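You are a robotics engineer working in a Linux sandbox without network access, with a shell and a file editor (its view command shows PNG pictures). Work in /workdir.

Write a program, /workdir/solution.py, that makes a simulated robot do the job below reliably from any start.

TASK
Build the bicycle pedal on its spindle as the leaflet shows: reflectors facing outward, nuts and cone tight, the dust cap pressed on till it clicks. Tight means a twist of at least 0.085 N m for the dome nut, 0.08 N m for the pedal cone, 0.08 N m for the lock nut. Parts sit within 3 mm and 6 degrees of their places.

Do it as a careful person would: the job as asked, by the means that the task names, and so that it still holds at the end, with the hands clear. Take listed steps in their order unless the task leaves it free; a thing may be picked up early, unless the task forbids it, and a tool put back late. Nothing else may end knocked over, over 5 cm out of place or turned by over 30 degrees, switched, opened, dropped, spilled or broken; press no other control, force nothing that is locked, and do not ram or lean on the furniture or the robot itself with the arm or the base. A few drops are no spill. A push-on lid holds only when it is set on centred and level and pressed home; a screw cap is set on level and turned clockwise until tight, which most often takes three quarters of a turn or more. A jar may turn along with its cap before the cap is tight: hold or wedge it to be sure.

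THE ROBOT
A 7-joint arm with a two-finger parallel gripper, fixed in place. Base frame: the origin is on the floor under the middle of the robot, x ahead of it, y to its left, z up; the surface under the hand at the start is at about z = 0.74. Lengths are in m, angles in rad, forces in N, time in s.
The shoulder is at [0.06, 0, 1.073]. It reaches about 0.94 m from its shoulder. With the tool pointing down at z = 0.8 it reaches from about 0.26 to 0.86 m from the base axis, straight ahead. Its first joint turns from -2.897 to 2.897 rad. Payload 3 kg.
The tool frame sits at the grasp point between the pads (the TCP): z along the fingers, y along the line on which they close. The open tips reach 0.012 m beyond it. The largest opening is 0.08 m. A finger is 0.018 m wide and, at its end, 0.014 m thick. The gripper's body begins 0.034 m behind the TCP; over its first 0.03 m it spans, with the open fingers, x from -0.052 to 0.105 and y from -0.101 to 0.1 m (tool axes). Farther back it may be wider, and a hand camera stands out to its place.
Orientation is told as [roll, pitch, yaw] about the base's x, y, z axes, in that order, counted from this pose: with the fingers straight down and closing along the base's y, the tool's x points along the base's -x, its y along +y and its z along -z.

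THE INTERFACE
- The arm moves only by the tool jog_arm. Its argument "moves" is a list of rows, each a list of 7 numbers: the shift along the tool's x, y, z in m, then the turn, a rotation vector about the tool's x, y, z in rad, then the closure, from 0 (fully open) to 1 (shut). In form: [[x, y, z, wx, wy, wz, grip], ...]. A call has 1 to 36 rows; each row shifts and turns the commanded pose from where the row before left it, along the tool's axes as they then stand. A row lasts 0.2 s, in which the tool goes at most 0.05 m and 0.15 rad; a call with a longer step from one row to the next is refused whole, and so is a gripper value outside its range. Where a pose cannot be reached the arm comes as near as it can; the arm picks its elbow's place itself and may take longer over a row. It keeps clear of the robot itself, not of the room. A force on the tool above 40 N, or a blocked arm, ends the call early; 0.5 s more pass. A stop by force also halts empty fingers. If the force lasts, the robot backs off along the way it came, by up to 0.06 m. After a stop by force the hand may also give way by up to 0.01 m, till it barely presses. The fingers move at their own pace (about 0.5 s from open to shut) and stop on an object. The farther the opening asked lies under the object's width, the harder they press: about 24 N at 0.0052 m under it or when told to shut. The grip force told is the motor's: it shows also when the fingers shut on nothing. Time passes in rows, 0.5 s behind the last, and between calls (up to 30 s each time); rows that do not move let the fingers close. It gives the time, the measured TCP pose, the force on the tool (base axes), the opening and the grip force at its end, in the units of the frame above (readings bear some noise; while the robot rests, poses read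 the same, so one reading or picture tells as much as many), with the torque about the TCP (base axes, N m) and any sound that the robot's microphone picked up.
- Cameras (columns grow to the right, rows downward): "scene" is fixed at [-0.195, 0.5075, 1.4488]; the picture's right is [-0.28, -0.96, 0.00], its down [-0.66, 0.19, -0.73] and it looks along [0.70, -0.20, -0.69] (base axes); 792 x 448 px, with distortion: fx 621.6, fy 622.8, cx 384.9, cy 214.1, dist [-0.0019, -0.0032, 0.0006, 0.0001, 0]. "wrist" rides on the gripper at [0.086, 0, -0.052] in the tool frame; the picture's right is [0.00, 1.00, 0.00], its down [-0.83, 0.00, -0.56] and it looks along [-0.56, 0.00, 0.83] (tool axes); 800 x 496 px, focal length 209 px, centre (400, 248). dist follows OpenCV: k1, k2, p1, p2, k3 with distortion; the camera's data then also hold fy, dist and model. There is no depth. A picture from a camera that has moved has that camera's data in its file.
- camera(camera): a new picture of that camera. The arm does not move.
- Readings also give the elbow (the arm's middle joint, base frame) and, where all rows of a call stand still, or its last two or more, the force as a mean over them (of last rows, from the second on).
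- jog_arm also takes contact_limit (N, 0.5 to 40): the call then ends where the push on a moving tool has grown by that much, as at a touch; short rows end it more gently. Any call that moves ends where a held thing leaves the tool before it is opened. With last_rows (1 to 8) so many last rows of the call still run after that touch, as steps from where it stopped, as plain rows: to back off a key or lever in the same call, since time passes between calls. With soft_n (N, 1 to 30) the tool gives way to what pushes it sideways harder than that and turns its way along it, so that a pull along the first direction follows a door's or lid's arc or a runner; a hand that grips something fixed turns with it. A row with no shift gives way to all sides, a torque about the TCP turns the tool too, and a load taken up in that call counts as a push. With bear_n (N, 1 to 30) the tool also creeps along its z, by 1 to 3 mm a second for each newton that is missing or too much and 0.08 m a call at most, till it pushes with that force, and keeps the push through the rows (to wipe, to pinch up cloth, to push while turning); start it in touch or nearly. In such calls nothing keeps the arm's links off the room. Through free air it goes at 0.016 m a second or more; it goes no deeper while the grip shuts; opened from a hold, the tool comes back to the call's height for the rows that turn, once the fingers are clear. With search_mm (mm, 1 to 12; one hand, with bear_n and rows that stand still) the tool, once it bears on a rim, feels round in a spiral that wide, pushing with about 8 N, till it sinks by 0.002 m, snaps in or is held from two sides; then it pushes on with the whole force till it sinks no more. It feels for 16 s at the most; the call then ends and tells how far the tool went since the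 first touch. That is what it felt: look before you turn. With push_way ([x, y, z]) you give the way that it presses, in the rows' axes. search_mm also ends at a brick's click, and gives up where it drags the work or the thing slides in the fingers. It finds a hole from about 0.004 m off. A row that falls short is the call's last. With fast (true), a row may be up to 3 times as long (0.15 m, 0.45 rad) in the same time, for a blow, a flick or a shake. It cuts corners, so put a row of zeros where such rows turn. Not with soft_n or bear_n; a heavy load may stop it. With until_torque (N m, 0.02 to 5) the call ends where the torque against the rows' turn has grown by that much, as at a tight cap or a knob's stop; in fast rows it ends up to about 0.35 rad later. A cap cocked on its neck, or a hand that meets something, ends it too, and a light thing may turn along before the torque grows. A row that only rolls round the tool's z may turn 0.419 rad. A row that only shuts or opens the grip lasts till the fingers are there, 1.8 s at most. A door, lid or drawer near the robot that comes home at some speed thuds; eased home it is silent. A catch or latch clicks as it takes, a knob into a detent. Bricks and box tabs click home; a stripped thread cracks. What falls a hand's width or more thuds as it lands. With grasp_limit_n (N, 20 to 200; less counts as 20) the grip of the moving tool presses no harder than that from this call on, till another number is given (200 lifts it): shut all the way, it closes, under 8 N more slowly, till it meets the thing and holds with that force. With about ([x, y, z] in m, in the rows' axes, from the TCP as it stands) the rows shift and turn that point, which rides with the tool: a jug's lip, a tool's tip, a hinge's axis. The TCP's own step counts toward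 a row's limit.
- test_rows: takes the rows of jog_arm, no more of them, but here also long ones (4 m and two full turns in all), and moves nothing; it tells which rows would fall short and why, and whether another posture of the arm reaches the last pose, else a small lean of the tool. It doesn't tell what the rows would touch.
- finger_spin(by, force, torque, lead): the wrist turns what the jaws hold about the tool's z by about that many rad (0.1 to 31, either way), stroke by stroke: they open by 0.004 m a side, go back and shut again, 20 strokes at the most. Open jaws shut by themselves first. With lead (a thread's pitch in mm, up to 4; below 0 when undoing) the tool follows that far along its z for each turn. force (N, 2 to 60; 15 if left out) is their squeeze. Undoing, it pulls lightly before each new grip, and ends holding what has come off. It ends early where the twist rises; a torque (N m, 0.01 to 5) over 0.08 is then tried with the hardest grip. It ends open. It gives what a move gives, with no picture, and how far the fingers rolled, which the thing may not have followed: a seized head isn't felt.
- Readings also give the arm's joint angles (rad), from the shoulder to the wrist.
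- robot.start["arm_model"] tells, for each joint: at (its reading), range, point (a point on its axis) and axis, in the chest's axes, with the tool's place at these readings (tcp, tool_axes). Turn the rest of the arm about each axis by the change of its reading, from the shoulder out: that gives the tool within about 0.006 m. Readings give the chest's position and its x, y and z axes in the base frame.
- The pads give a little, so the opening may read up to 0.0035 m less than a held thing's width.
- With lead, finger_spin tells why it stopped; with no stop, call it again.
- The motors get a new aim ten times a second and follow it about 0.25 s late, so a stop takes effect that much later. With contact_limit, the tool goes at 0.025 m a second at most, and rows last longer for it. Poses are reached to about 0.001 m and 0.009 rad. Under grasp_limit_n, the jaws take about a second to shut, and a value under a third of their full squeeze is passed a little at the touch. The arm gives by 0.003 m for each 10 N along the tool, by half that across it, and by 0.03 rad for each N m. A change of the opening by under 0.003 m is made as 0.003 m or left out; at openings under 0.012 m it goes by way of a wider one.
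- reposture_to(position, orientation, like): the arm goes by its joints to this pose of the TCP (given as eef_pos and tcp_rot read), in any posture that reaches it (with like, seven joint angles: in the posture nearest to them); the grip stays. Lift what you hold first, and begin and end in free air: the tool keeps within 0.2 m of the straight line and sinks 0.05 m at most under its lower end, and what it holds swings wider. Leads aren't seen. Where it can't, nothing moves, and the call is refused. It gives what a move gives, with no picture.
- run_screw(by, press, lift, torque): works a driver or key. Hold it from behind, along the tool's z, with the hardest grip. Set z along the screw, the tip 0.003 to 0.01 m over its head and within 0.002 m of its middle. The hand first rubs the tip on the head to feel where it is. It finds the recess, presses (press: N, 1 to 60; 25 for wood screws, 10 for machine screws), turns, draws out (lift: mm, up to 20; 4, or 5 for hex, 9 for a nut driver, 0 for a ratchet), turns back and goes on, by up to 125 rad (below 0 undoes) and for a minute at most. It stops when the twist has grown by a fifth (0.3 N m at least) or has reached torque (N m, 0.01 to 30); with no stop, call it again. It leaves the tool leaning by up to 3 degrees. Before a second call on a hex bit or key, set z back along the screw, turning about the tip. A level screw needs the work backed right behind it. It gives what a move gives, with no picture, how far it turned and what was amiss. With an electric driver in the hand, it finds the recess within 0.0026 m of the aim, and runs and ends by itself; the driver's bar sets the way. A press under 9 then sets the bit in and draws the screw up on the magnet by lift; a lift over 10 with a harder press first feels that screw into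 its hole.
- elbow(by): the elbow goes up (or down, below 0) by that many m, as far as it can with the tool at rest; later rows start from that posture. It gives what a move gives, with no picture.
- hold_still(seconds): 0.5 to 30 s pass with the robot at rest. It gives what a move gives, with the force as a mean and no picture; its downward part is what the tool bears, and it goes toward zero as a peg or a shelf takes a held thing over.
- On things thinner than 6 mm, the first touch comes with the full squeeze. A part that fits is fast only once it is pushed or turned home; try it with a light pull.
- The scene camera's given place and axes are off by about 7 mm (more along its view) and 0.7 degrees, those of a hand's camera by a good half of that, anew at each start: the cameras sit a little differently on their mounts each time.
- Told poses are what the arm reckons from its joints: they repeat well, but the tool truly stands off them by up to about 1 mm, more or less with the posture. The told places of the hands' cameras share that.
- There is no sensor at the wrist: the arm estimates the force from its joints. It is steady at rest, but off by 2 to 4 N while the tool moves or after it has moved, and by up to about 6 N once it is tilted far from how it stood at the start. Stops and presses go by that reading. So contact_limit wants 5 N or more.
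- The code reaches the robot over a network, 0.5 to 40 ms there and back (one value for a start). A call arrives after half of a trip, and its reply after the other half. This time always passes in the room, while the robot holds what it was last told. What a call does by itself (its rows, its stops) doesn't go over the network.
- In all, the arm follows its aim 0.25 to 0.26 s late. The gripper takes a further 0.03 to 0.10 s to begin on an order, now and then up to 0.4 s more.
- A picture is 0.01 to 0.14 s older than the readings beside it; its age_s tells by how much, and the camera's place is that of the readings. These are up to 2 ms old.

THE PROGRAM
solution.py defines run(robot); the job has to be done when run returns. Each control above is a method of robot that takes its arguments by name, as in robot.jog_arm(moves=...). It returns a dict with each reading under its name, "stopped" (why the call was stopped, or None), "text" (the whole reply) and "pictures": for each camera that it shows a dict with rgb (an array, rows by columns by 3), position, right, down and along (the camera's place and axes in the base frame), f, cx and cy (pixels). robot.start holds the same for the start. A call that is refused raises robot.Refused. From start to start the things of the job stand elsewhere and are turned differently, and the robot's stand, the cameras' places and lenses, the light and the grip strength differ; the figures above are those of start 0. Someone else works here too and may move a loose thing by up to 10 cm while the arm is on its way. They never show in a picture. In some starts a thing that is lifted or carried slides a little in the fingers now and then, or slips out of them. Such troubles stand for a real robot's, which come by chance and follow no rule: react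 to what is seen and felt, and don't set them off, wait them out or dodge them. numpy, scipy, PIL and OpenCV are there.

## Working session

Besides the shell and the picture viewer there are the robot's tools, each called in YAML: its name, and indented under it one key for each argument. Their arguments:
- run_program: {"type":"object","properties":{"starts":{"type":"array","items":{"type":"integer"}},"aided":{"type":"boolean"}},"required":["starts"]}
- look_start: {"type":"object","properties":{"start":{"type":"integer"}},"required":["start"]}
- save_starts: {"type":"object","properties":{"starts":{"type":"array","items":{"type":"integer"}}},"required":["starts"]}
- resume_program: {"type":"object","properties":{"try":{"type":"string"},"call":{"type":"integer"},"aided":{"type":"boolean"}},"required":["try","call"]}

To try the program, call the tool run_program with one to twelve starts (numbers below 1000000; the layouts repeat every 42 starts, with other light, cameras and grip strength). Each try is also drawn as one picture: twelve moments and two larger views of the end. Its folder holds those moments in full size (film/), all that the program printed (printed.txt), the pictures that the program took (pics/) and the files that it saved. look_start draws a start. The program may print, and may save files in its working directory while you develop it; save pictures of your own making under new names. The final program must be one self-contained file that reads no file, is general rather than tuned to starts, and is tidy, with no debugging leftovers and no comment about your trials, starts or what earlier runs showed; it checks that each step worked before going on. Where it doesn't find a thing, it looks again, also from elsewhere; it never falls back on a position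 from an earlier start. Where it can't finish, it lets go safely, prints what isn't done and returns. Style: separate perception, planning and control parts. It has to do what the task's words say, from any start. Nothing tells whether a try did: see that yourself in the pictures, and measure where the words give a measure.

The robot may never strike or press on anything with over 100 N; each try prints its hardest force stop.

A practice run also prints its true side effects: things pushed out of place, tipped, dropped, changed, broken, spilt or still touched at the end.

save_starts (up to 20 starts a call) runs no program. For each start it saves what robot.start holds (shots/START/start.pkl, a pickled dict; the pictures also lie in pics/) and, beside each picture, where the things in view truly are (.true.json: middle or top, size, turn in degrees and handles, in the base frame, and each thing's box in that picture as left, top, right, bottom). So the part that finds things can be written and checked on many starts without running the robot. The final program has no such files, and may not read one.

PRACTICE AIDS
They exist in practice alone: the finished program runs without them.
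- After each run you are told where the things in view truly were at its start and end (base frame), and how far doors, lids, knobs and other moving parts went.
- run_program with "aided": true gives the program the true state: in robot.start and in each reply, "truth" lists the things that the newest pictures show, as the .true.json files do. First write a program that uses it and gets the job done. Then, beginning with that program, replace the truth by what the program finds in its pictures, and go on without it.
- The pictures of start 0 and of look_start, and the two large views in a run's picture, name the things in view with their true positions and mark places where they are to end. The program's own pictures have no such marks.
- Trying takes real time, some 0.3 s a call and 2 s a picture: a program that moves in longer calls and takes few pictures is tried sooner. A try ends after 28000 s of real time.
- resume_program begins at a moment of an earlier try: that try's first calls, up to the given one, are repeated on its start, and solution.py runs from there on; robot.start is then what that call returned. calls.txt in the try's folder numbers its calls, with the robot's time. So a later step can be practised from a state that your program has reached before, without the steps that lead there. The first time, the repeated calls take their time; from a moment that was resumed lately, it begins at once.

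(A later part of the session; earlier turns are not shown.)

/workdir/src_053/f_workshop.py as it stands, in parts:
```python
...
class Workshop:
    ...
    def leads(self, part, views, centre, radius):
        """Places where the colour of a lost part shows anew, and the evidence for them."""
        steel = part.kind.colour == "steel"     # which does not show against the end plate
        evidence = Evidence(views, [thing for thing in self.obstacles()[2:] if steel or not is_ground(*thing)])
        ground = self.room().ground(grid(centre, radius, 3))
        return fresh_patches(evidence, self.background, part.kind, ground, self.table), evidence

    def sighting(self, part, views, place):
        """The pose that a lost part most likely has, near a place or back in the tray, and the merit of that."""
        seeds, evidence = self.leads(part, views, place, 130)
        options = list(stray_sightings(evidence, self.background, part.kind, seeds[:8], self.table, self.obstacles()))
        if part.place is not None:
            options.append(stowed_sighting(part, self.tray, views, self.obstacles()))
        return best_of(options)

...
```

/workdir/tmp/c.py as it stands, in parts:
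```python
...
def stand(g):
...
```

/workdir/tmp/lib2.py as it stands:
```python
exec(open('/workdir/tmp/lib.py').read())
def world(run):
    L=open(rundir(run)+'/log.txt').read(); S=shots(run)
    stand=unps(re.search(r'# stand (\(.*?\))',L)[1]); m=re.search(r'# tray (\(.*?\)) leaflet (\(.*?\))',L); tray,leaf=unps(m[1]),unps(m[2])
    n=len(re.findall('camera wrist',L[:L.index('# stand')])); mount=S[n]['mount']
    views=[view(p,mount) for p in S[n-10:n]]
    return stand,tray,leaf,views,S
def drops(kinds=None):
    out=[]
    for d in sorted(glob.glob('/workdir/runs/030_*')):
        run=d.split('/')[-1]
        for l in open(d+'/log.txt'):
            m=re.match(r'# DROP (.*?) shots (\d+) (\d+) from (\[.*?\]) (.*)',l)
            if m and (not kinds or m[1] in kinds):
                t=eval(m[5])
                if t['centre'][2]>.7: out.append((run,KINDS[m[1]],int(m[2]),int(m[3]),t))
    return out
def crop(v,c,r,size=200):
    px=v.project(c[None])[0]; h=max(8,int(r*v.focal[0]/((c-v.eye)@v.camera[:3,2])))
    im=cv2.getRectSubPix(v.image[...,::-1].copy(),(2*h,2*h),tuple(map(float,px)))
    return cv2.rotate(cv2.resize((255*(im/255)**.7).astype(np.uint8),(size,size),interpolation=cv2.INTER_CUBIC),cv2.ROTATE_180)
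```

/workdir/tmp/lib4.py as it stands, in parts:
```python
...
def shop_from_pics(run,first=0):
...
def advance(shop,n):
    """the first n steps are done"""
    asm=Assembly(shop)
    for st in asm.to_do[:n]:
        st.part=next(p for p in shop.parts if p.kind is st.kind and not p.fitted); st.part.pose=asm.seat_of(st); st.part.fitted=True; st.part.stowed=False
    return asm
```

View /workdir/tmp/m1.png

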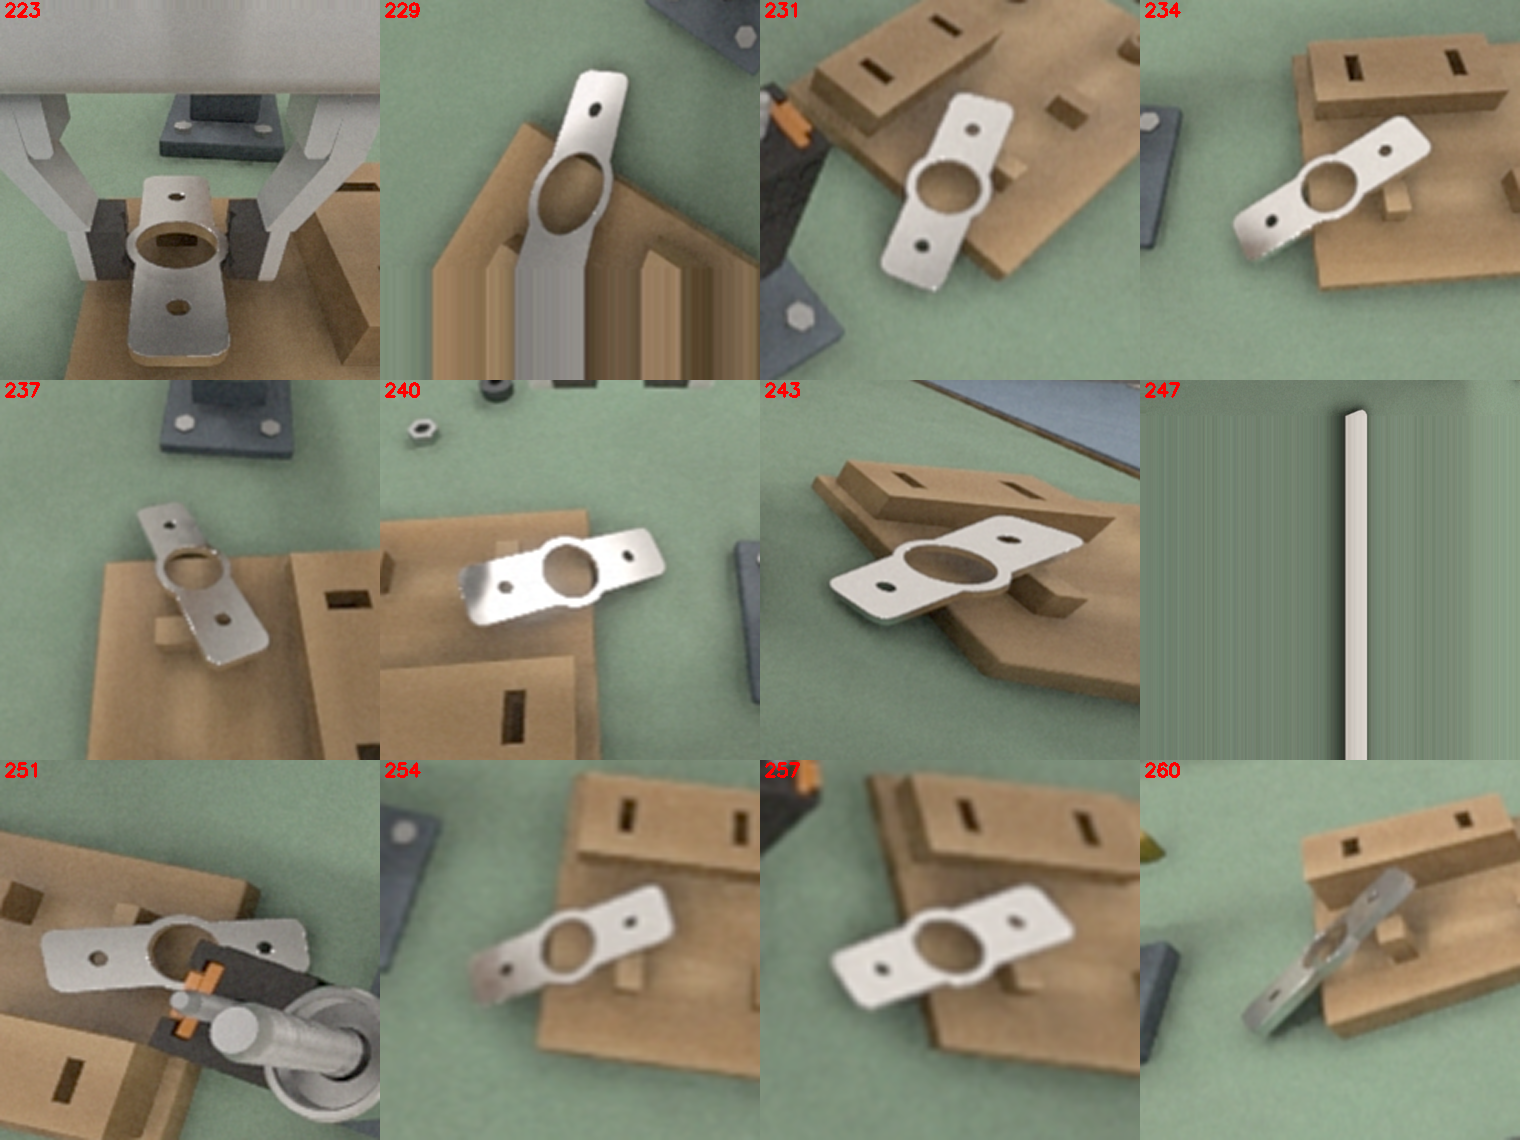

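```bash
cd /workdir; cat src/d_planning.py
```

```text
# ======================================================================================
# Planning
# ======================================================================================

UPPER_ARM, FOREARM, HAND_LENGTH, WRIST_OFFSET = 326.6, 392.8, 207.0, 88.0
TWIST_RANGE, LEAST_BEND, MOST_LEAN = (-2.0, 3.55), -0.25, 1.0
SPARE_GAP = 14.0
MARGIN = 18.0
LOOKOUT_Z, CEILING = 1065.0, 1135.0


def outward_of(tool):
    """The direction away from the shoulder and across the fingers, in the tool frame."""
    way = (tool[:3, 3] - SHOULDER) @ tool[:3, :2]
    return way / norm(way)


def wrist_of(tool):
    return carry(tool, [*(-WRIST_OFFSET * outward_of(tool)), -HAND_LENGTH])


def reach_left(tool):
    return UPPER_ARM + FOREARM - norm(wrist_of(tool) - SHOULDER)


def forearm_of(wrist):
    """The direction from the wrist to the elbow, with the elbow up."""
    span = min(norm(SHOULDER - wrist), UPPER_ARM + FOREARM)
    way = (SHOULDER - wrist) / norm(SHOULDER - wrist)
    up = np.array([0, 0, 1]) - way[2] * way
    cosine = (FOREARM ** 2 - UPPER_ARM ** 2 + span ** 2) / (2 * span * FOREARM)
    return cosine * way + np.sqrt(max(1 - cosine ** 2, 0)) * up / norm(up)


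def reachable(tool, spare=4.0):
    x, y = outward_of(tool)
    twists = twist_of(tool), twist_of(tool) + wrap(np.arctan2(-y, -x) - twist_of(tool))
    forearm = -forearm_of(wrist_of(tool)) @ tool[:3, :3]
    return (reach_left(tool) >= spare and norm(tool[:2, 3]) > 290
            and np.arctan2(forearm[:2] @ [x, y], forearm[2]) > LEAST_BEND
            and TWIST_RANGE[0] <= min(twists) and max(twists) <= TWIST_RANGE[1])


def drawn_in(tool, spare=8.0):
    """The pose, brought toward the shoulder as far as the arm's length demands."""
    inward = upright(0, 0, 0, bearing_of(tool[:3, 3]))[:3, 0] * -2
    while reach_left(tool) < spare:
        tool = shift(*inward) @ tool
    return tool


def arm_balls(tool):
    """Centres and radii of balls that fill the wrist and the forearm, whose motor and bar lie on the left."""
    wrist, outward = wrist_of(tool), tool[:3, :2] @ outward_of(tool)
    left, back = np.cross(outward, tool[:3, 2]), forearm_of(wrist)
    balls = [(carry(tool, [0, 0, -z]), 48) for z in (125, 160, 200, 245)]
    balls += [(wrist + 44 * outward, 50), (wrist, 50), (wrist + 42 * left, 54), (wrist + 84 * left, 54)]
    balls += [(wrist + 80 * left + along * back, 42) for along in (45, 85, 125, 165)]
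    balls += [(wrist + along * back, 62) for along in (200, 245, 290, 340, 390)]
    return tuple(map(np.array, zip(*balls)))


def gap_between(shape, pose, other, other_pose):
    apart = norm(carry(pose, shape.middle) - carry(other_pose, other.middle)) - shape.radius - other.radius
    if apart > 25:
        return apart
    relative = inv(other_pose) @ pose
    return min(other.distance(carry(relative, shape.skeleton)).min(),
               shape.distance(carry(inv(relative), other.skeleton)).min())


def clearances(tool, gap, obstacles, load=()):
    """How far the hand's body and the arm stay from the table, and the hand, arm and load from each obstacle.

    The very fingertips are left out, as they have to come near whatever a part rests on.
    """
    bodies = [(hand_shape(round(gap), TIP - 3), tool), (CAMERA_HOUSING, tool), (WRIST_HANDLE, tool)]
    bodies += [(shape, tool @ hold) for shape, hold in load]
    centres, radii = arm_balls(tool)
    found = [min(carry(tool, HAND_BODY)[:, 2].min(), (centres[:, 2] - radii).min()) - TABLE_Z]
    for shape, pose in obstacles:
        links = (shape.distance(carry(inv(pose), centres)) - radii).min()
        found.append(min(links, *(gap_between(*body, shape, pose) for body in bodies)))
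    return np.array(found)


def crowding(distances, wanted=15.0):
    """A cost that grows as obstacles come nearer than wanted, and steeply once they touch."""
    return np.sum((1 - distances / wanted).clip(min=0) ** 2) + 10 * np.sum((2.5 - distances).clip(min=0))


def ranked(options, extra_cost, limit):
    """(cost, option) pairs under a limit, the cheapest first, once extra_cost, which is slow to find, is added."""
    heap = [(cost, index, False, option) for index, (cost, option) in enumerate(options)]
    heapify(heap)
    while heap and heap[0][0] < limit:
        cost, index, complete, option = heappop(heap)
        if complete:
            yield cost, option
        else:
            heappush(heap, (cost + extra_cost(option), index, True, option))


def twist_cost(tool):
    return 0.3 * ((twist_of(tool) - TWIST_MIDDLE) / TWIST_SPAN) ** 4


def lean_cost(lean):
    return abs(lean) + 2 * lean ** 2


def between(start, goal, share):
    swivel = swivel_between(start, goal)
    spin = rotvec(inv(start) @ turn(z=-swivel) @ goal)
    return nudged(start, share * np.r_[(goal - start)[:3, 3], 0, 0, swivel]) @ turn(*(share * spin))


def path_length(start, goal, stride, sweep):
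    """Into how many steps of at most stride and sweep the way between two poses divides."""
    swivel = swivel_between(start, goal)
    spin = norm(rotvec(inv(start) @ turn(z=-swivel) @ goal))
    return max(1, int(np.ceil(max(norm((goal - start)[:3, 3]) / stride, (abs(swivel) + spin) / sweep) - 1e-6)))


def route(start, goal, gap, obstacles, load=()):
    """Waypoints across and down to the goal. A load is kept low, so that it cannot fall far, till it has to climb."""
    def waypoint(share, height):
        tool = between(start, goal, share)
        return drawn_in(shift(z=height - tool[2, 3]) @ tool, min(4, reach_left(start), reach_left(goal)))

    def clear_height(share, least):
        options = []
        for height in np.arange(least, max(least + 1, CEILING), 15):
            tool = waypoint(share, height)
            over_table = [lowest(shape, tool @ hold) - TABLE_Z - MARGIN for shape, hold in load]
            options.append((height, min(*clearances(tool, gap, obstacles, load), *over_table, MARGIN)))
            if options[-1][1] == MARGIN:
                break
        return best_of(options)[0]

    heights = [max(start[2, 3], TABLE_Z + 66) if load else max(start[2, 3], goal[2, 3], TABLE_Z + 110)]
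    shares = np.linspace(0, 1, 1 + path_length(start, shift(z=(start - goal)[2, 3]) @ goal, 20, 0.2))
    for share in shares:
        heights.append(clear_height(share, heights[-1]))
    heights = [*heights[2:], max(heights[-1], goal[2, 3])]     # each climb is made one waypoint early
    tools = [waypoint(share, height) for share, height in zip(shares, heights)]
    corners = [tool for before, tool, after in zip(tools, tools[1:], tools[2:])
               if norm((before + after - 2 * tool)[:3, 3]) > 1 or reach_left(tool) < 6]
    return [tools[0], *corners, tools[-1], goal]


def way_out(tool, gap, obstacles, load):
    """Waypoints that draw a load out from under whatever overhangs it; none if it can be lifted straight up."""
    def is_covered(tool):
        points = carry(tool @ hold, shape.skeleton)
        return any(other.hides(carry(inv(at), points), carry(inv(at), tool[:3, 3] + [0, 0, 1e5]), 3).any()
                   for other, at in obstacles if lowest(other, at) > top - 3)

    def cost(way):
        tools = [between(*way, share) for share in (0, 0.5, 1)] + [shift(z=25) @ way[1]]
        return sum(crowding(clearances(tool, gap, obstacles, load)) for tool in tools) + norm(way[1] - tool) / 20

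    (shape, hold), = load
    top = highest(shape, tool @ hold)
    ways = ([shift(z=rise) @ tool, shift(*step, rise) @ tool]
            for rise, size in product((4, 8, 13), (15, 30, 50)) for step in polygon(size, 12) if is_covered(tool))
    return min((way for way in ways if reachable(way[1]) and not is_covered(way[1])), key=cost, default=[])


def tipped_outward(tool, angle):
    """The pose with the fingertips swung away from the shoulder, about the TCP."""
    bearing = bearing_of(tool[:3, 3])
    return nudged(tool, np.r_[0, 0, 0, angle * np.sin(bearing), -angle * np.cos(bearing), 0])


def within_reach(place, heading):
    """The pose, fingers down, that comes nearest to a place."""
    return drawn_in(tool_pose(place * np.r_[[max(1, 330 / norm(place[:2]))] * 2, 1], heading))


def lookout(place, aside=0.0):
    """A pose high over everything, from which a place and its surroundings are seen."""
    bearing = bearing_of(place)
    return within_reach(carry(upright(*place[:2], LOOKOUT_Z, bearing), [-60, aside, 0]), bearing)


def viewpoints(place, twist, gap, obstacles):
    """Free poses with that twist that point at a place on the table, the closest first."""
    aimed = tool_pose(on_table(place), bearing_of(place) + twist)
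    for distance, lean in product((130, 190, 260), (0, 0.15, 0.3, 0.45, 0.6, -0.3)):
        tool = tipped_outward(aimed, lean) @ shift(z=-distance)
        if reachable(tool, 15) and norm(tool[:2, 3]) > 350 and clearances(tool, gap, obstacles).min() > 22:
            yield tool


@dataclass
class Grasp:
    tool: np.ndarray
    width: float
    spare: float = SPARE_GAP

    @property
    def gap(self):
        return min(self.width + self.spare, OPEN)


def fingertips(tool, gap):
    return carry(tool, [[x, side * (gap / 2 + y), TIP] for side in SIDES for x in (-9, 0, 9) for y in (-3, 5, 14)])


class Room:
    """What there is round the hand: the table, evidence of where it is bare, obstacles, and grasps that failed."""

    def __init__(self, table, evidence, obstacles, failed=()):
        self.table, self.evidence, self.obstacles, self.failed = table, evidence, obstacles, failed
        self.overhanging = [thing for thing in obstacles if lowest(*thing) > TABLE_Z + 37]

    def ground(self, points):
        return on_ground(points, self.obstacles)

    def cost(self, grasp):
        """Of bringing the hand straight down to a grasp."""
        tool, tips = grasp.tool, fingertips(grasp.tool, grasp.gap)
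        below = self.ground(tips)
        if clearances(tool, grasp.gap, ())[0] < 0 or any(tips[:, 2] < below[:, 2] - 1):
            return np.inf
        low = tips[:, 2].min() < TABLE_Z + 15
        unknown = low * np.mean((1 - self.evidence.ever("table", below[None])[0]) * (below[:, 2] == TABLE_Z))
        sight = carry(tool, [*PAD[[9, 95, 99]], CAMERA_MOUNT[:3, 3]])
        hidden = sum(shape.hides(*np.split(carry(inv(pose), sight), [3]), 3).mean() for shape, pose in self.obstacles)
        tried = sum(norm((tool - other)[:3, 3]) < 8 and norm(rotvec(inv(other) @ tool)) < 0.4 for other in self.failed)
        above = min(clearances(shift(z=rise) @ tool, grasp.gap, self.overhanging).min() for rise in (15, 40))
        return (crowding(clearances(tool, grasp.gap, self.obstacles)) + 10 * max(0, 2.5 - above)
                + 4 * unknown + 2 * hidden + 6 * tried)

    def free_spots(self, near):
        """Bare places away from the table's edge and from things, at three distances from the robot; with costs."""
        points = grid(on_table(SHOULDER), 850, 10)
        bare = 10 * cv2.distanceTransform((self.evidence.ever("table", points) > 0.5).astype(np.uint8), cv2.DIST_L2, 3)
        crowded = np.max([(130 if highest(shape, pose) > TABLE_Z + 30 else 85)
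                          - shape.distance(carry(inv(pose), points + [0, 0, 5])) for shape, pose in self.obstacles], 0)
        cost = (3 * (60 - bare).clip(min=0) + 1.3 * crowded.clip(min=0)
                + (150 + self.table.distance(points)).clip(min=0) + 0.1 * norm(points - near, axis=-1))
        spots = []
        for radius in (480, 590, 690):
            ring = abs(norm(points[..., :2], axis=-1) - radius) < 45
            spots.append((cost[ring].min() / 50, points[ring][cost[ring].argmin()]))
        return [(cost - min(cost for cost, _ in spots), spot) for cost, spot in spots]


def fitting_options(part, pose, floor=TABLE_Z):
    """Grasps of a part that stands in this pose, in holds that suit its fitting; each with its cost."""
    kind = part.kind
    height = max(kind.grip_height, floor + TIP + 0.8 - pose[2, 3])
    for heading in kind.headings if tilt_of(pose) < 0.1 else ():
        straight = pose @ tool_pose((0, 0, height), heading)
        for slant in np.arange(0, kind.slant + 1e-6, 0.017):
            tool = tipped_outward(straight, slant)
            if reachable(tool):
                cost = twist_cost(tool) + 5 * slant + 20 * abs(tool[2, 1]) + part.use_cost(inv(straight) @ pose)
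                yield cost, Grasp(tool, kind.width)
                break


def fitting_grasps(part, room):
    """Those that there is room for, the best first."""
    floor = min(room.ground(part.pose[None, :3, 3])[0, 2], part.pose[2, 3] + 1)
    return (grasp for _, grasp in ranked(fitting_options(part, part.pose, floor), room.cost, 10))


def erecting_grasps(kind, pose):
    """Grasps near a part's top with the jaws level and across its bore, so that leaning the hand rights it."""
    height = kind.shape.skeleton[:, 2].max()
    level = max(height / 2, height - 11)
    point = carry(pose, [0, 0, level if tilt_of(pose) < 2.4 else height - level])
    floor = max(TABLE_Z, lowest(kind.shape, pose) - 10)
    for heading, width in kind.grips:
        across = pose[:3, :3] @ [-np.sin(heading), np.cos(heading), 0]
        for lean in np.radians(np.arange(-55, 51, 5)) if abs(across[2]) < 0.13 else ():
            tool_at_zero = tool_pose((0, 0, 0), np.arctan2(-across[0], across[1]), lean)
            pad = carry(tool_at_zero, PAD)
            z = max(point[2] - pad[:, 2].mean(), floor + 0.8 - pad[:, 2].min())
            touching = pad[abs(pad[:, 2] + z - point[2]) < 3].mean(0)
            for aside in (0, -4, 4):
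                tool = shift(*(point - touching + aside * np.cross(across, [0, 0, 1]))[:2], z) @ tool_at_zero
                yield 0.05 * abs(width - kind.width) + abs(aside) / 4 + lean_cost(lean), Grasp(tool, width)


def grasps_near(aims, kind, pose, room):
    """Those grasps near the aims that would hold a part, each with its cost."""
    shape = kind.shape
    for tool in aims:
        width, aside, cost = pinch(shape, inv(tool) @ pose)
        in_hollow = kind is CAP_KIND and abs(tool[:3, 1] @ pose[:3, 2]) > 0.5      # it would stay on the finger
        for spare in (SPARE_GAP, 6) if 0 < width < 66 and not in_hollow else ():
            tips = fingertips(tool @ shift(y=aside), width + spare)
            raised = shift(z=max(0, (room.ground(tips) - tips)[:, 2].max() + 0.8)) @ tool
            hold = inv(raised) @ pose
            width, aside, cost = pinch(shape, hold)
            grasp = Grasp(raised @ shift(y=aside), width, spare)
            if cost < 9 and gap_between(hand_shape(round(grasp.gap)), grasp.tool, shape, pose) > 1.5:
                astray = [pinch(shape, shift(x, 0, z) @ hold) for x, z in ((-4, 1), (4, 1), (0, 3))]
                marginal = sum(abs(other - width) > min(4, width / 2) or risk > 9 for other, _, risk in astray)
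                slant = lean_cost(lean_of(tool[2, :3])) + 3 * abs(tool[2, 1])
                overhang = norm((carry(pose, shape.middle) - tool[:3, 3])[:2]) / 30
                yield 2 + cost + 3 * marginal + slant + overhang + 1.5 * (spare < SPARE_GAP), grasp


def rescuing_grasps(kind, pose, room):
    """Grasps with level jaws, at the middle of a part or near its ends, however it rests."""
    shape, axis = kind.shape, max(pose[:2, :3].T, key=norm)
    extent = np.ptp(shape.skeleton, axis=0)
    reach = 0.35 * extent * (np.arange(3) == extent.argmax())
    points = carry(pose, [shape.middle + side * reach for side in ((0, *SIDES) if shape.radius > 18 else (0,))])
    aims = (tool_pose(point, np.arctan2(axis[1], axis[0]) + heading, lean) @ shift(z=-3)
            for point, heading, lean in product(points, ALL_ROUND, (0, 0.3, -0.3, 0.6)))
    return grasps_near(aims, kind, pose, room)


def searched_grasps(kind, pose, room, count=6000):
    """Grasps that are found by trying aims all over a part, and then ever closer round the best of them."""
    note(' LAST RESORT', kind.name)  #D
    random, axes = np.random.default_rng(0), [axis for axis in pose[:3, :3].T if abs(axis[2]) < 0.6]
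    aims, best = [], []
    for point, axis in zip(random.choice(carry(pose, kind.shape.skeleton), count), random.choice(axes, count)):
        heading = np.arctan2(-axis[0], axis[1]) + random.choice(ALL_ROUND[::12 if kind.shape.radius > 18 else 1])
        tool = tool_pose(point, heading, random.uniform(-0.85, 0.85)) @ turn(*random.normal(0, 0.12, 3))
        aims.append(tool @ shift(*random.uniform([-8, 0, -9], [8, 0, 0])))
    for spread in (1, 0.7, 0.5, 0.3):
        options = [*grasps_near(filter(reachable, aims), kind, pose, room), *best]
        best = sorted(options, key=lambda option: option[0] + room.cost(option[1]))[:15]
        aims = [grasp.tool @ shift(*random.normal(0, 4 * spread, 3)) @ turn(*random.normal(0, 0.1 * spread, 3))
                for _, grasp in best for _ in range(40)]
    return best


def landing_stances(kind, pose, hold):
    """(cost, lean, height) of the hand to leave a part upright, an overturned one on its side, or any as it was."""
    level, options = lean_of(hold[:3, 2]), [(10, lean_of((pose @ inv(hold))[2, :3]))]
    if abs(hold[1, 2]) < max(0.14, kind.steadiness / 2):
        on_its_head = tilt_of(pose) > 2.4
        level -= np.sign(level or 1) * pi / 2 * on_its_head
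        for short in np.unique(np.array([0, 0.5, 1]) * min(kind.steadiness, 0.3 if on_its_head else abs(level))):
            options.append((2 * short / kind.steadiness, level - np.sign(level) * short))
    for cost, lean in options:
        tool = tool_pose((0, 0, 0), 0, lean)
        foot, tips = lowest(kind.shape, tool @ hold), carry(tool, PAD)[:, 2].min() - 0.5
        if abs(lean) < MOST_LEAN and carry(tool, HAND_BODY)[:, 2].min() > min(foot, tips) + 2:
            yield cost + lean_cost(lean) + max(foot - tips, 0), lean, -min(foot, tips)


def least_landing_cost(kind, pose, grasp):
    return min(landing_stances(kind, pose, inv(grasp.tool) @ pose), default=(np.inf,))[0]


def prospect(part, pose, room):
    """The extra cost of going on with a part from this pose."""
    kind = part.kind
    if tilt_of(pose) < 0.6:
        standing = upright(*on_table(pose[:3, 3]), yaw_of(pose))
        return min((cost for cost, _ in fitting_options(part, standing)), default=np.inf) if kind.period > pi else 0
    options = [(cost + least_landing_cost(kind, pose, grasp), grasp) for cost, grasp in erecting_grasps(kind, pose)]
    ways = ranked(options, lambda grasp: room.cost(grasp) if reachable(grasp.tool, 20) else np.inf, 8)
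    return max(0, next(ways, (10,))[0] - 5)


def landings(part, hold, width, spots, room):
    """(cost, tool pose) pairs that leave a held part at one of the spots, the best first."""
    options, stances = [], landing_stances(part.kind, part.pose, hold)
    for (cost, lean, height), (spot_cost, spot), twist in product(stances, spots, np.arange(12) * pi / 6):
        tool = tool_pose(spot + [0, 0, height], bearing_of(spot) + twist, lean)
        if reachable(tool, 15):
            inward = max(0, -np.cos(twist) * np.sin(lean))
            options.append((cost + spot_cost + twist_cost(tool) + inward, tool))
    return ranked(options, lambda tool: room.cost(Grasp(tool, width)) + prospect(part, tool @ hold, room), 30)


def moving_grasps(part, spots, room, other_grasps=rescuing_grasps):
    """Grasps to bring a part that is too far away, hemmed in or not upright to one of the spots, the best first."""
    def further_cost(grasp):
        ways = landings(part, inv(grasp.tool) @ pose, grasp.width, spots, room)
        return next(ways, (np.inf,))[0] - least_landing_cost(kind, pose, grasp)

    kind, pose = part.kind, part.pose
    options = [(cost + twist_cost(grasp.tool) + least_landing_cost(kind, pose, grasp), grasp)
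               for cost, grasp in chain(erecting_grasps(kind, pose), other_grasps(kind, pose, room))
               if reachable(grasp.tool)]
    free = ranked(options, lambda grasp: room.cost(grasp) + 0.2 * (reach_left(grasp.tool) < 10), 40)
    for batch in iter(lambda: list(islice(free, 8)), []):
        yield from (grasp for _, grasp in ranked(batch, further_cost, 45))


def raking_strokes(part, hold, room):
    """Poses between which the foot of a tread in this hold pushes a part to where the hand can take it."""
    def further_cost(stroke):
        way = (stroke[1] - stroke[0])[:3, 3]
        cost = max(crowding(clearances(shift(*share * way) @ stroke[0], 24, room.obstacles, [(TREAD, hold)]), 10)
                   for share in np.linspace(0, 1, 6))
        pushed = replace(part, pose=shift(*0.9 * way) @ part.pose)
        free = cost < 3 and all(gap_between(shape, pushed.pose, *thing) > 25 for thing in room.obstacles)
        return cost if free and any(moving_grasps(pushed, spots, room)) else np.inf

    shape, options = part.kind.shape, []
    place = on_table(carry(part.pose, shape.middle))
    spots = room.free_spots(place)
    for swerve, lean, face in product(np.arange(-4, 5) * 0.4, np.arange(0.1, 0.7, 0.08), QUARTERS):
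        heading = bearing_of(place) + pi + swerve
        way = carry(turn(z=heading), [1, 0, 0])
        tool = tipped_outward(tool_pose(place, heading + face), lean)
        tool = shift(*(place - (tool @ hold)[:3, 3])[:2], TABLE_Z + 2 - lowest(TREAD, tool @ hold)) @ tool
        while gap_between(TREAD, tool @ hold, shape, part.pose) < 5:
            tool = shift(*-3 * way) @ tool
        stroke = tool, shift(*100 * way) @ tool
        if all(map(reachable, stroke)) and lowest(shape, part.pose) < TABLE_Z + 2:
            options.append((abs(swerve) + lean + twist_cost(tool), stroke))
    return (stroke for _, stroke in ranked(options, further_cost, 8))


def dragging_strokes(part, room):
    """Poses by which a fingertip of the open hand comes to a part, bears on its top, and draws it into the open."""
    def gap(way):
        return min(gap_between(shape, shift(*way) @ part.pose, *thing) for thing in room.obstacles)

    def passing_cost(*ends):
        return max(crowding(clearances(between(*ends, share), OPEN, room.obstacles)) for share in (0.2, 0.5, 1))

    shape, starts = part.kind.shape, []
    points = carry(part.pose, shape.skeleton)
    top = points[points[:, 2] > points[:, 2].max() - 1]
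    middle, fall = top.mean(0), [0, 0, points[:, 2].min() - TABLE_Z]
    ways = [np.r_[step, 0] for size in (45, 80, 120) for step in polygon(size, 24)]
    ways = [(norm(way) / 60 + max(0, 18 - gap(way - fall)) / 3, shift(*way)) for way in ways
            if room.table.distance(middle + way) < -50
            and all(gap(share * way + [0, 0, 2]) > min(gap([0, 0, 2]), 1) - 1 for share in np.linspace(0, 1, 13))]
    spots = [middle, *(0.25 * middle + 0.75 * top[(top[:, :2] @ way).argmax()] for way in polygon(1, 8))]
    for index, heading, lean, side in product(range(len(spots)), ALL_ROUND, (0, 0.2, -0.2, 0.45, -0.45, -0.7), SIDES):
        tool = tool_pose(spots[index], heading, lean) @ shift(-9 * np.sign(lean), side * (OPEN / 2 + 5), -TIP)
        tried = any(norm(tool - other) < 3 for other in room.failed)
        if reachable(tool, 10):
            starts.append((bool(index) + lean_cost(lean) + twist_cost(tool) + 3 * tried, tool))
    for _, start in ranked(starts, lambda tool: room.cost(Grasp(tool, OPEN)), 25):
        above = shift(z=5) @ start @ shift(z=-40)
        ends = [(cost, way @ start) for cost, way in ways if reachable(way @ start) and passing_cost(start, above) < 25]
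        for _, end in islice(ranked(ends, lambda end: passing_cost(start, end), 25), 1):
            yield above, start, end


def hops(kind):
    """Offsets from its seat at which a part is tried, one after the other."""
    yield np.eye(4)
    for size in (0.7, 1.4, 2.1):
        if kind in (FRAME_KIND, PLATE_KIND):
            yield from (turn(z=side * size * 0.035) for side in SIDES)
        yield from (shift(x, y) for x, y in polygon(size, 4 if size < 1 else 6))
```

```bash
cd /workdir; cat > tmp/p2.py <<'E'
exec(open('/workdir/tmp/lib4.py').read())
shop,V,P=shop_from_pics('053_start1084'); advance(shop,6)
part=shop.parts[4]; part.lost=True; part.stowed=False
def aimed(k):
    T=V(k).tool; return T[:3,3]+T[:3,2]*(740-T[2,3])/T[2,2]
for k in P:
    if k>=229: print(k,aimed(k).round(),V(k).tool[2,3].round(),end='; ')
print()
for ks in ((234,237,240),(243,247,251),(260,263,266)):
    views=[V(k) for k in ks]; NOTES.clear()
    pose,m=shop.sighting(part,views,aimed(ks[0])); print(ks,pose is not None and ps(pose),m); print('\n'.join(NOTES))
    print(shop.leads(part,views,aimed(ks[0]),130)[0][:8].round())
views=[V(k) for k in (234,237,240,243,247,251,254,257)]
print(shop.leads(part,views,shop.stand[:3,3],480)[0][:8].round())
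E
time python3 tmp/p2.py
```

```text
229 [346. 506. 740.] 912.0; 231 [374. 506. 740.] 912.0; 234 [436. 415. 740.] 870.0; 237 [437. 416. 740.] 870.0; 240 [437. 417. 740.] 870.0; 243 [320. 530. 740.] 857.0; 247 [320. 530. 740.] 847.0; 251 [320. 530. 740.] 857.0; 254 [441. 382. 740.] 1065.0; 257 [219. 517. 740.] 1064.0; 260 [422. 156. 740.] 870.0; 263 [423. 156. 740.] 870.0; 266 [423. 156. 740.] 870.0; 269 [242. 380. 740.] 869.0; 274 [ 82. 531. 740.] 871.0; 278 [227. 683. 740.] 870.0; 282 [546. 379. 740.] 870.0; 285 [401. 228. 740.] 869.0; 288 [-117.  664.  740.] 870.0; 292 [-117.  664.  740.] 870.0; 296 [-117.  664.  740.] 870.0; 299 [401. 226. 740.] 870.0; 302 [546. 378. 740.] 871.0; 305 [229. 683. 740.] 870.0; 308 [ 83. 531. 740.] 870.0; 311 [242. 379. 740.] 869.0; 315 [835. 640. 740.] 955.0; 318 [834. 641. 740.] 955.0; 321 [834. 641. 740.] 955.0; 
(234, 237, 240) (452.17 404.23 760.54 yaw -12.1 tilt 8.8 54.6) 0.9092081955087249
  lead end plate 0 0 [445. 404. 742.] tilt 0 0.36 0.00 False
  lead end plate 0 0 [445. 426. 751.] tilt 0 0.33 0.25 True
  lead end plate 0 0 [351. 512. 771.] tilt 0 0.11 0.00 True
  lead end plate 0 0.12 [452. 406. 761.] tilt 75 0.64 0.39 True
  lead end plate 0 0.12 [331. 536. 751.] tilt 44 0.44 0.41 False
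  lead end plate 0 0.12 [333. 551. 753.] tilt 45 0.40 0.91 False
  lead end plate 0 0.12 [442. 425. 745.] tilt 20 0.37 0.30 False
  lead end plate 0 0.12 [340. 514. 778.] tilt 47 0.34 0.00 False
[[420. 408. 740.]
 [477. 390. 749.]
 [354. 546. 747.]
 [306. 507. 747.]
 [324. 546. 747.]
 [363. 477. 769.]]
(243, 247, 251) (428.95 428.10 747.30 yaw 105.1 tilt -0.0 -0.0) 0.5235600643717013
  lead end plate 0 0 [459. 412. 742.] tilt 0 0.37 0.00 False
  lead end plate 0 0 [429. 428. 749.] tilt 0 0.27 0.25 True
  lead end plate 0 0.12 [463. 407. 736.] tilt 30 0.81 0.00 False
  lead end plate 0 0.12 [421. 422. 745.] tilt 40 0.47 0.29 False
  lead end plate 0 0.12 [372. 546. 764.] tilt 77 0.23 0.24 False
  lead end plate 0 0.12 [317. 531. 758.] tilt 50 0.18 0.31 True
[[421. 400. 740.]
 [340. 553. 752.]
 [331. 535. 747.]
 [403. 478. 747.]
 [310. 523. 752.]]
(260, 263, 266) (486.79 363.81 761.99 yaw -33.8 tilt 0.0 -0.0) 0.407801836251365

[]
[[477. 391. 749.]
 [420. 409. 740.]
 [423. 157. 740.]
 [423. 133. 740.]
 [231. 982. 740.]
 [180. 964. 740.]
 [354. 547. 747.]
 [171. 982. 740.]]
real	0m11.219s
user	0m11.488s
sys	0m0.216s
```

```bash
cd /workdir; grep -l "SIGHTING\|drops(" tmp/*.py | xargs ls -lt | head; nproc; grep -c "SIGHTING end plate" runs/*/log.txt | grep -v ":0"
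```

```text
-rw-r--r-- 1 agent agent 4130 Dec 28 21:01 tmp/sb.py
-rw-r--r-- 1 agent agent 2590 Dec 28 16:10 tmp/d5.py
-rw-r--r-- 1 agent agent  865 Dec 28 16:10 tmp/c3.py
-rw-r--r-- 1 agent agent  669 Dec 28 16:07 tmp/c1.py
-rw-r--r-- 1 agent agent 1450 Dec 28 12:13 tmp/b3.py
-rw-r--r-- 1 agent agent 1312 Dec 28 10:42 tmp/a4.py
-rw-r--r-- 1 agent agent 2615 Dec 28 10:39 tmp/d4.py
-rw-r--r-- 1 agent agent 1318 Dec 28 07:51 tmp/m3.py
-rw-r--r-- 1 agent agent  742 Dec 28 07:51 tmp/m2.py
-rw-r--r-- 1 agent agent  516 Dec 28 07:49 tmp/d3.py
2
runs/034_start29/log.txt:1
runs/034_start31/log.txt:1
runs/035_start24/log.txt:2
runs/035_start32/log.txt:1
runs/037_start43/log.txt:1
runs/042_start89/log.txt:13
runs/042_start90/log.txt:4
runs/042_start91/log.txt:1
runs/048_start1054/log.txt:1
runs/050_start1059/log.txt:6
runs/051_start1068/log.txt:1
```

```bash
cd /workdir
cat tmp/sb.py; cat tmp/sb.sh; ls -la tmp/sb_*
```

```text
# sighting benchmark over aided runs. usage: sb.py srcdir kinds part/parts [patch.py]
import sys
exec(open('/workdir/tmp/lib3.py').read().replace("exec(open('/workdir/tmp/lib2.py').read())",""),globals()) if False else None
src=sys.argv[1] if len(sys.argv)>1 and sys.argv[1].startswith('src') else 'src'
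exec(open('/workdir/tmp/lib.py').read().replace('/workdir/src/','/workdir/'+src+'/'))
exec(open('/workdir/tmp/lib2.py').read().split('\n',1)[1]); exec(open('/workdir/tmp/lib3.py').read().split('\n',1)[1])
import time; cv2.setNumThreads(1)
TN={'pedal ball race':RACE_KIND,'pedal frame':FRAME_KIND,'rubber tread':TREAD_KIND,'pedal reflector':REFLECTOR_KIND,'end plate':PLATE_KIND,'dome nut':DOME_KIND,'pedal cone':CONE_KIND,'lock nut':LOCK_NUT_KIND,'dust cap':CAP_KIND}
def cases(kinds):
    out=[]
    for d in sorted(glob.glob('/workdir/runs/0*')):
        run=d.split('/')[-1]
        if not '033'<=run[:3] or run[:3] in ('038','039','040','041') or not glob.glob(d+'/shots.pkl'): continue
        L=log(run); steps=0; n=0; cur=[]
        for l in L.split('\n'):
            m=re.search(r'camera wrist shot (\d+)',l)
            if m: cur.append(int(m[1]))
            if l.startswith('# STEP'): steps+=1; n=0
            if 'accept' in l: n=0
            m=re.search(r'SIGHTING (.*?) \[(.*?)\]',l)
            if m and (not kinds or m[1] in kinds):
                n+=1
                if n<=3: out.append((run,KINDS[m[1]],cur[-3:],arr(m[2]),max(steps-1,0)))
    return out
@lru_cache(1)
def base(run): return shop_of(run)
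def setup(case):
    run,kind,ids,place,done=case; shop,S=base(run); shop=__import__('copy').copy(shop)
    T={}
    for i in ids:
        for t in S[i]['truth'] or (): T[(t['name'],tuple(np.round(np.array(t['centre'])*200)))]=t
    T=list(T.values()); C=lambda t:1000*np.array(t['centre'])
    for t in T:
        if t['name']=='pedal parts board':
            tr=upright(*C(t)[:2],740,D(t['yaw']))@shift(-30,-29.65)
            if norm((tr-shop.tray)[:2,3])>4: shop.tray=tr
    home=[Part(k,shop.tray@p,p,stowed=True) for k,p in TRAY_PLACES]+shop.parts[5:]
    steps=leaflet_steps(); parts=[]
    for st in steps[:done]:
        st.part=Part(st.kind,(shop.stand if st.carrier is None else st.carrier.part.pose)@st.seat,fitted=True); parts.append(st.part)
    lost=[]
    for t in T:
        k=TN.get(t['name'])
        if k is None or any(p.kind is k and norm(carry(p.pose,k.shape.middle)-C(t))<8 for p in parts): continue
        h=[p for p in home if p.kind is k and norm(carry(p.pose,k.shape.middle)-C(t))<4]
        if h: parts.append(h[0])
        elif k is kind: lost.append(t)
        elif t['tilt']==0: parts.append(Part(k,upright(*C(t),D(t['yaw']))@shift(*-k.shape.middle)))
    shop.parts=parts; part=Part(kind,shift(*place),lost=True)
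    clar=min(1,float(re.search(r'cal (\d\.\d+)',log(run))[1])/SHARP); vs=[view(S[i]) for i in ids]
    for v in vs: v.clarity=clar
    return shop,part,vs,place,[t for t in lost if norm((C(t)-place)[:2])<150]
def test(n,case):
    shop,part,vs,place,lost=setup(case); k=part.kind; t0=time.time(); NOTES.clear()
    seeds,ev=shop.leads(part,vs,place,130)
    R=sorted(stray_sightings(ev,shop.background,k,seeds[:8],shop.table,shop.obstacles()),key=lambda r:-r[1])
    err=lambda p:min([norm(carry(p,k.shape.middle)-1000*np.array(t['centre'])) for t in lost],default=999)
    near=[r for r in R if err(r[0])<22]; far=[r for r in R if err(r[0])>=22]
    s='%d %s %s '%(n,case[0].replace('_start','/'),k.name[-4:])
    if lost: s+='z%d t%d '%(1000*lost[0]['centre'][2]-740,lost[0]['tilt'])+('T %.2f e%.1f t%.0f'%(near[0][1],err(near[0][0]),np.degrees(tilt_of(near[0][0]))) if near else 'MISSED')
    print(s,'| F %.2f'%(far[0][1] if far else 0),flush=True); return near,far
if sys.argv[0].endswith('sb.py'):
    CS=cases(sys.argv[2].split(',') if sys.argv[2]!='all' else None); a,b=map(int,sys.argv[3].split('/'))
    for f in sys.argv[4:]: exec(open(f).read())
    runs=sorted({c[0] for c in CS})
    for n,c in enumerate(CS):
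        if runs.index(c[0])%b==a:
            try: test(n,c)
            except Exception as e: print(n,c[0],'ERR',repr(e)[:80])
# sb.sh out src kinds [patch]
o=$1; shift; s=$1; k=$2; shift; shift
python3 tmp/sb.py $s "$k" 0/2 "$@" > tmp/sb_a.txt 2>&1 & python3 tmp/sb.py $s "$k" 1/2 "$@" > tmp/sb_b.txt 2>&1; wait
sort -n tmp/sb_a.txt tmp/sb_b.txt > tmp/sb_$o.txt
-rw-r--r-- 1 agent agent   240 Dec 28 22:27 tmp/sb_a.txt
-rw-r--r-- 1 agent agent  5723 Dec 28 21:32 tmp/sb_all0.txt
-rw-r--r-- 1 agent agent 16285 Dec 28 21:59 tmp/sb_all1.txt
-rw-r--r-- 1 agent agent   314 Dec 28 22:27 tmp/sb_b.txt
-rw-r--r-- 1 agent agent  4196 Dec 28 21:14 tmp/sb_det.txt
-rw-r--r-- 1 agent agent   546 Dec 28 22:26 tmp/sb_p0.txt
-rw-r--r-- 1 agent agent   554 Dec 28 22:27 tmp/sb_p1.txt
-rw-r--r-- 1 agent agent  2053 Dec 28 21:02 tmp/sb_race0.txt
-rw-r--r-- 1 agent agent  2080 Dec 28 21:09 tmp/sb_race1.txt
-rw-r--r-- 1 agent agent  2082 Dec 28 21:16 tmp/sb_race2.txt
```

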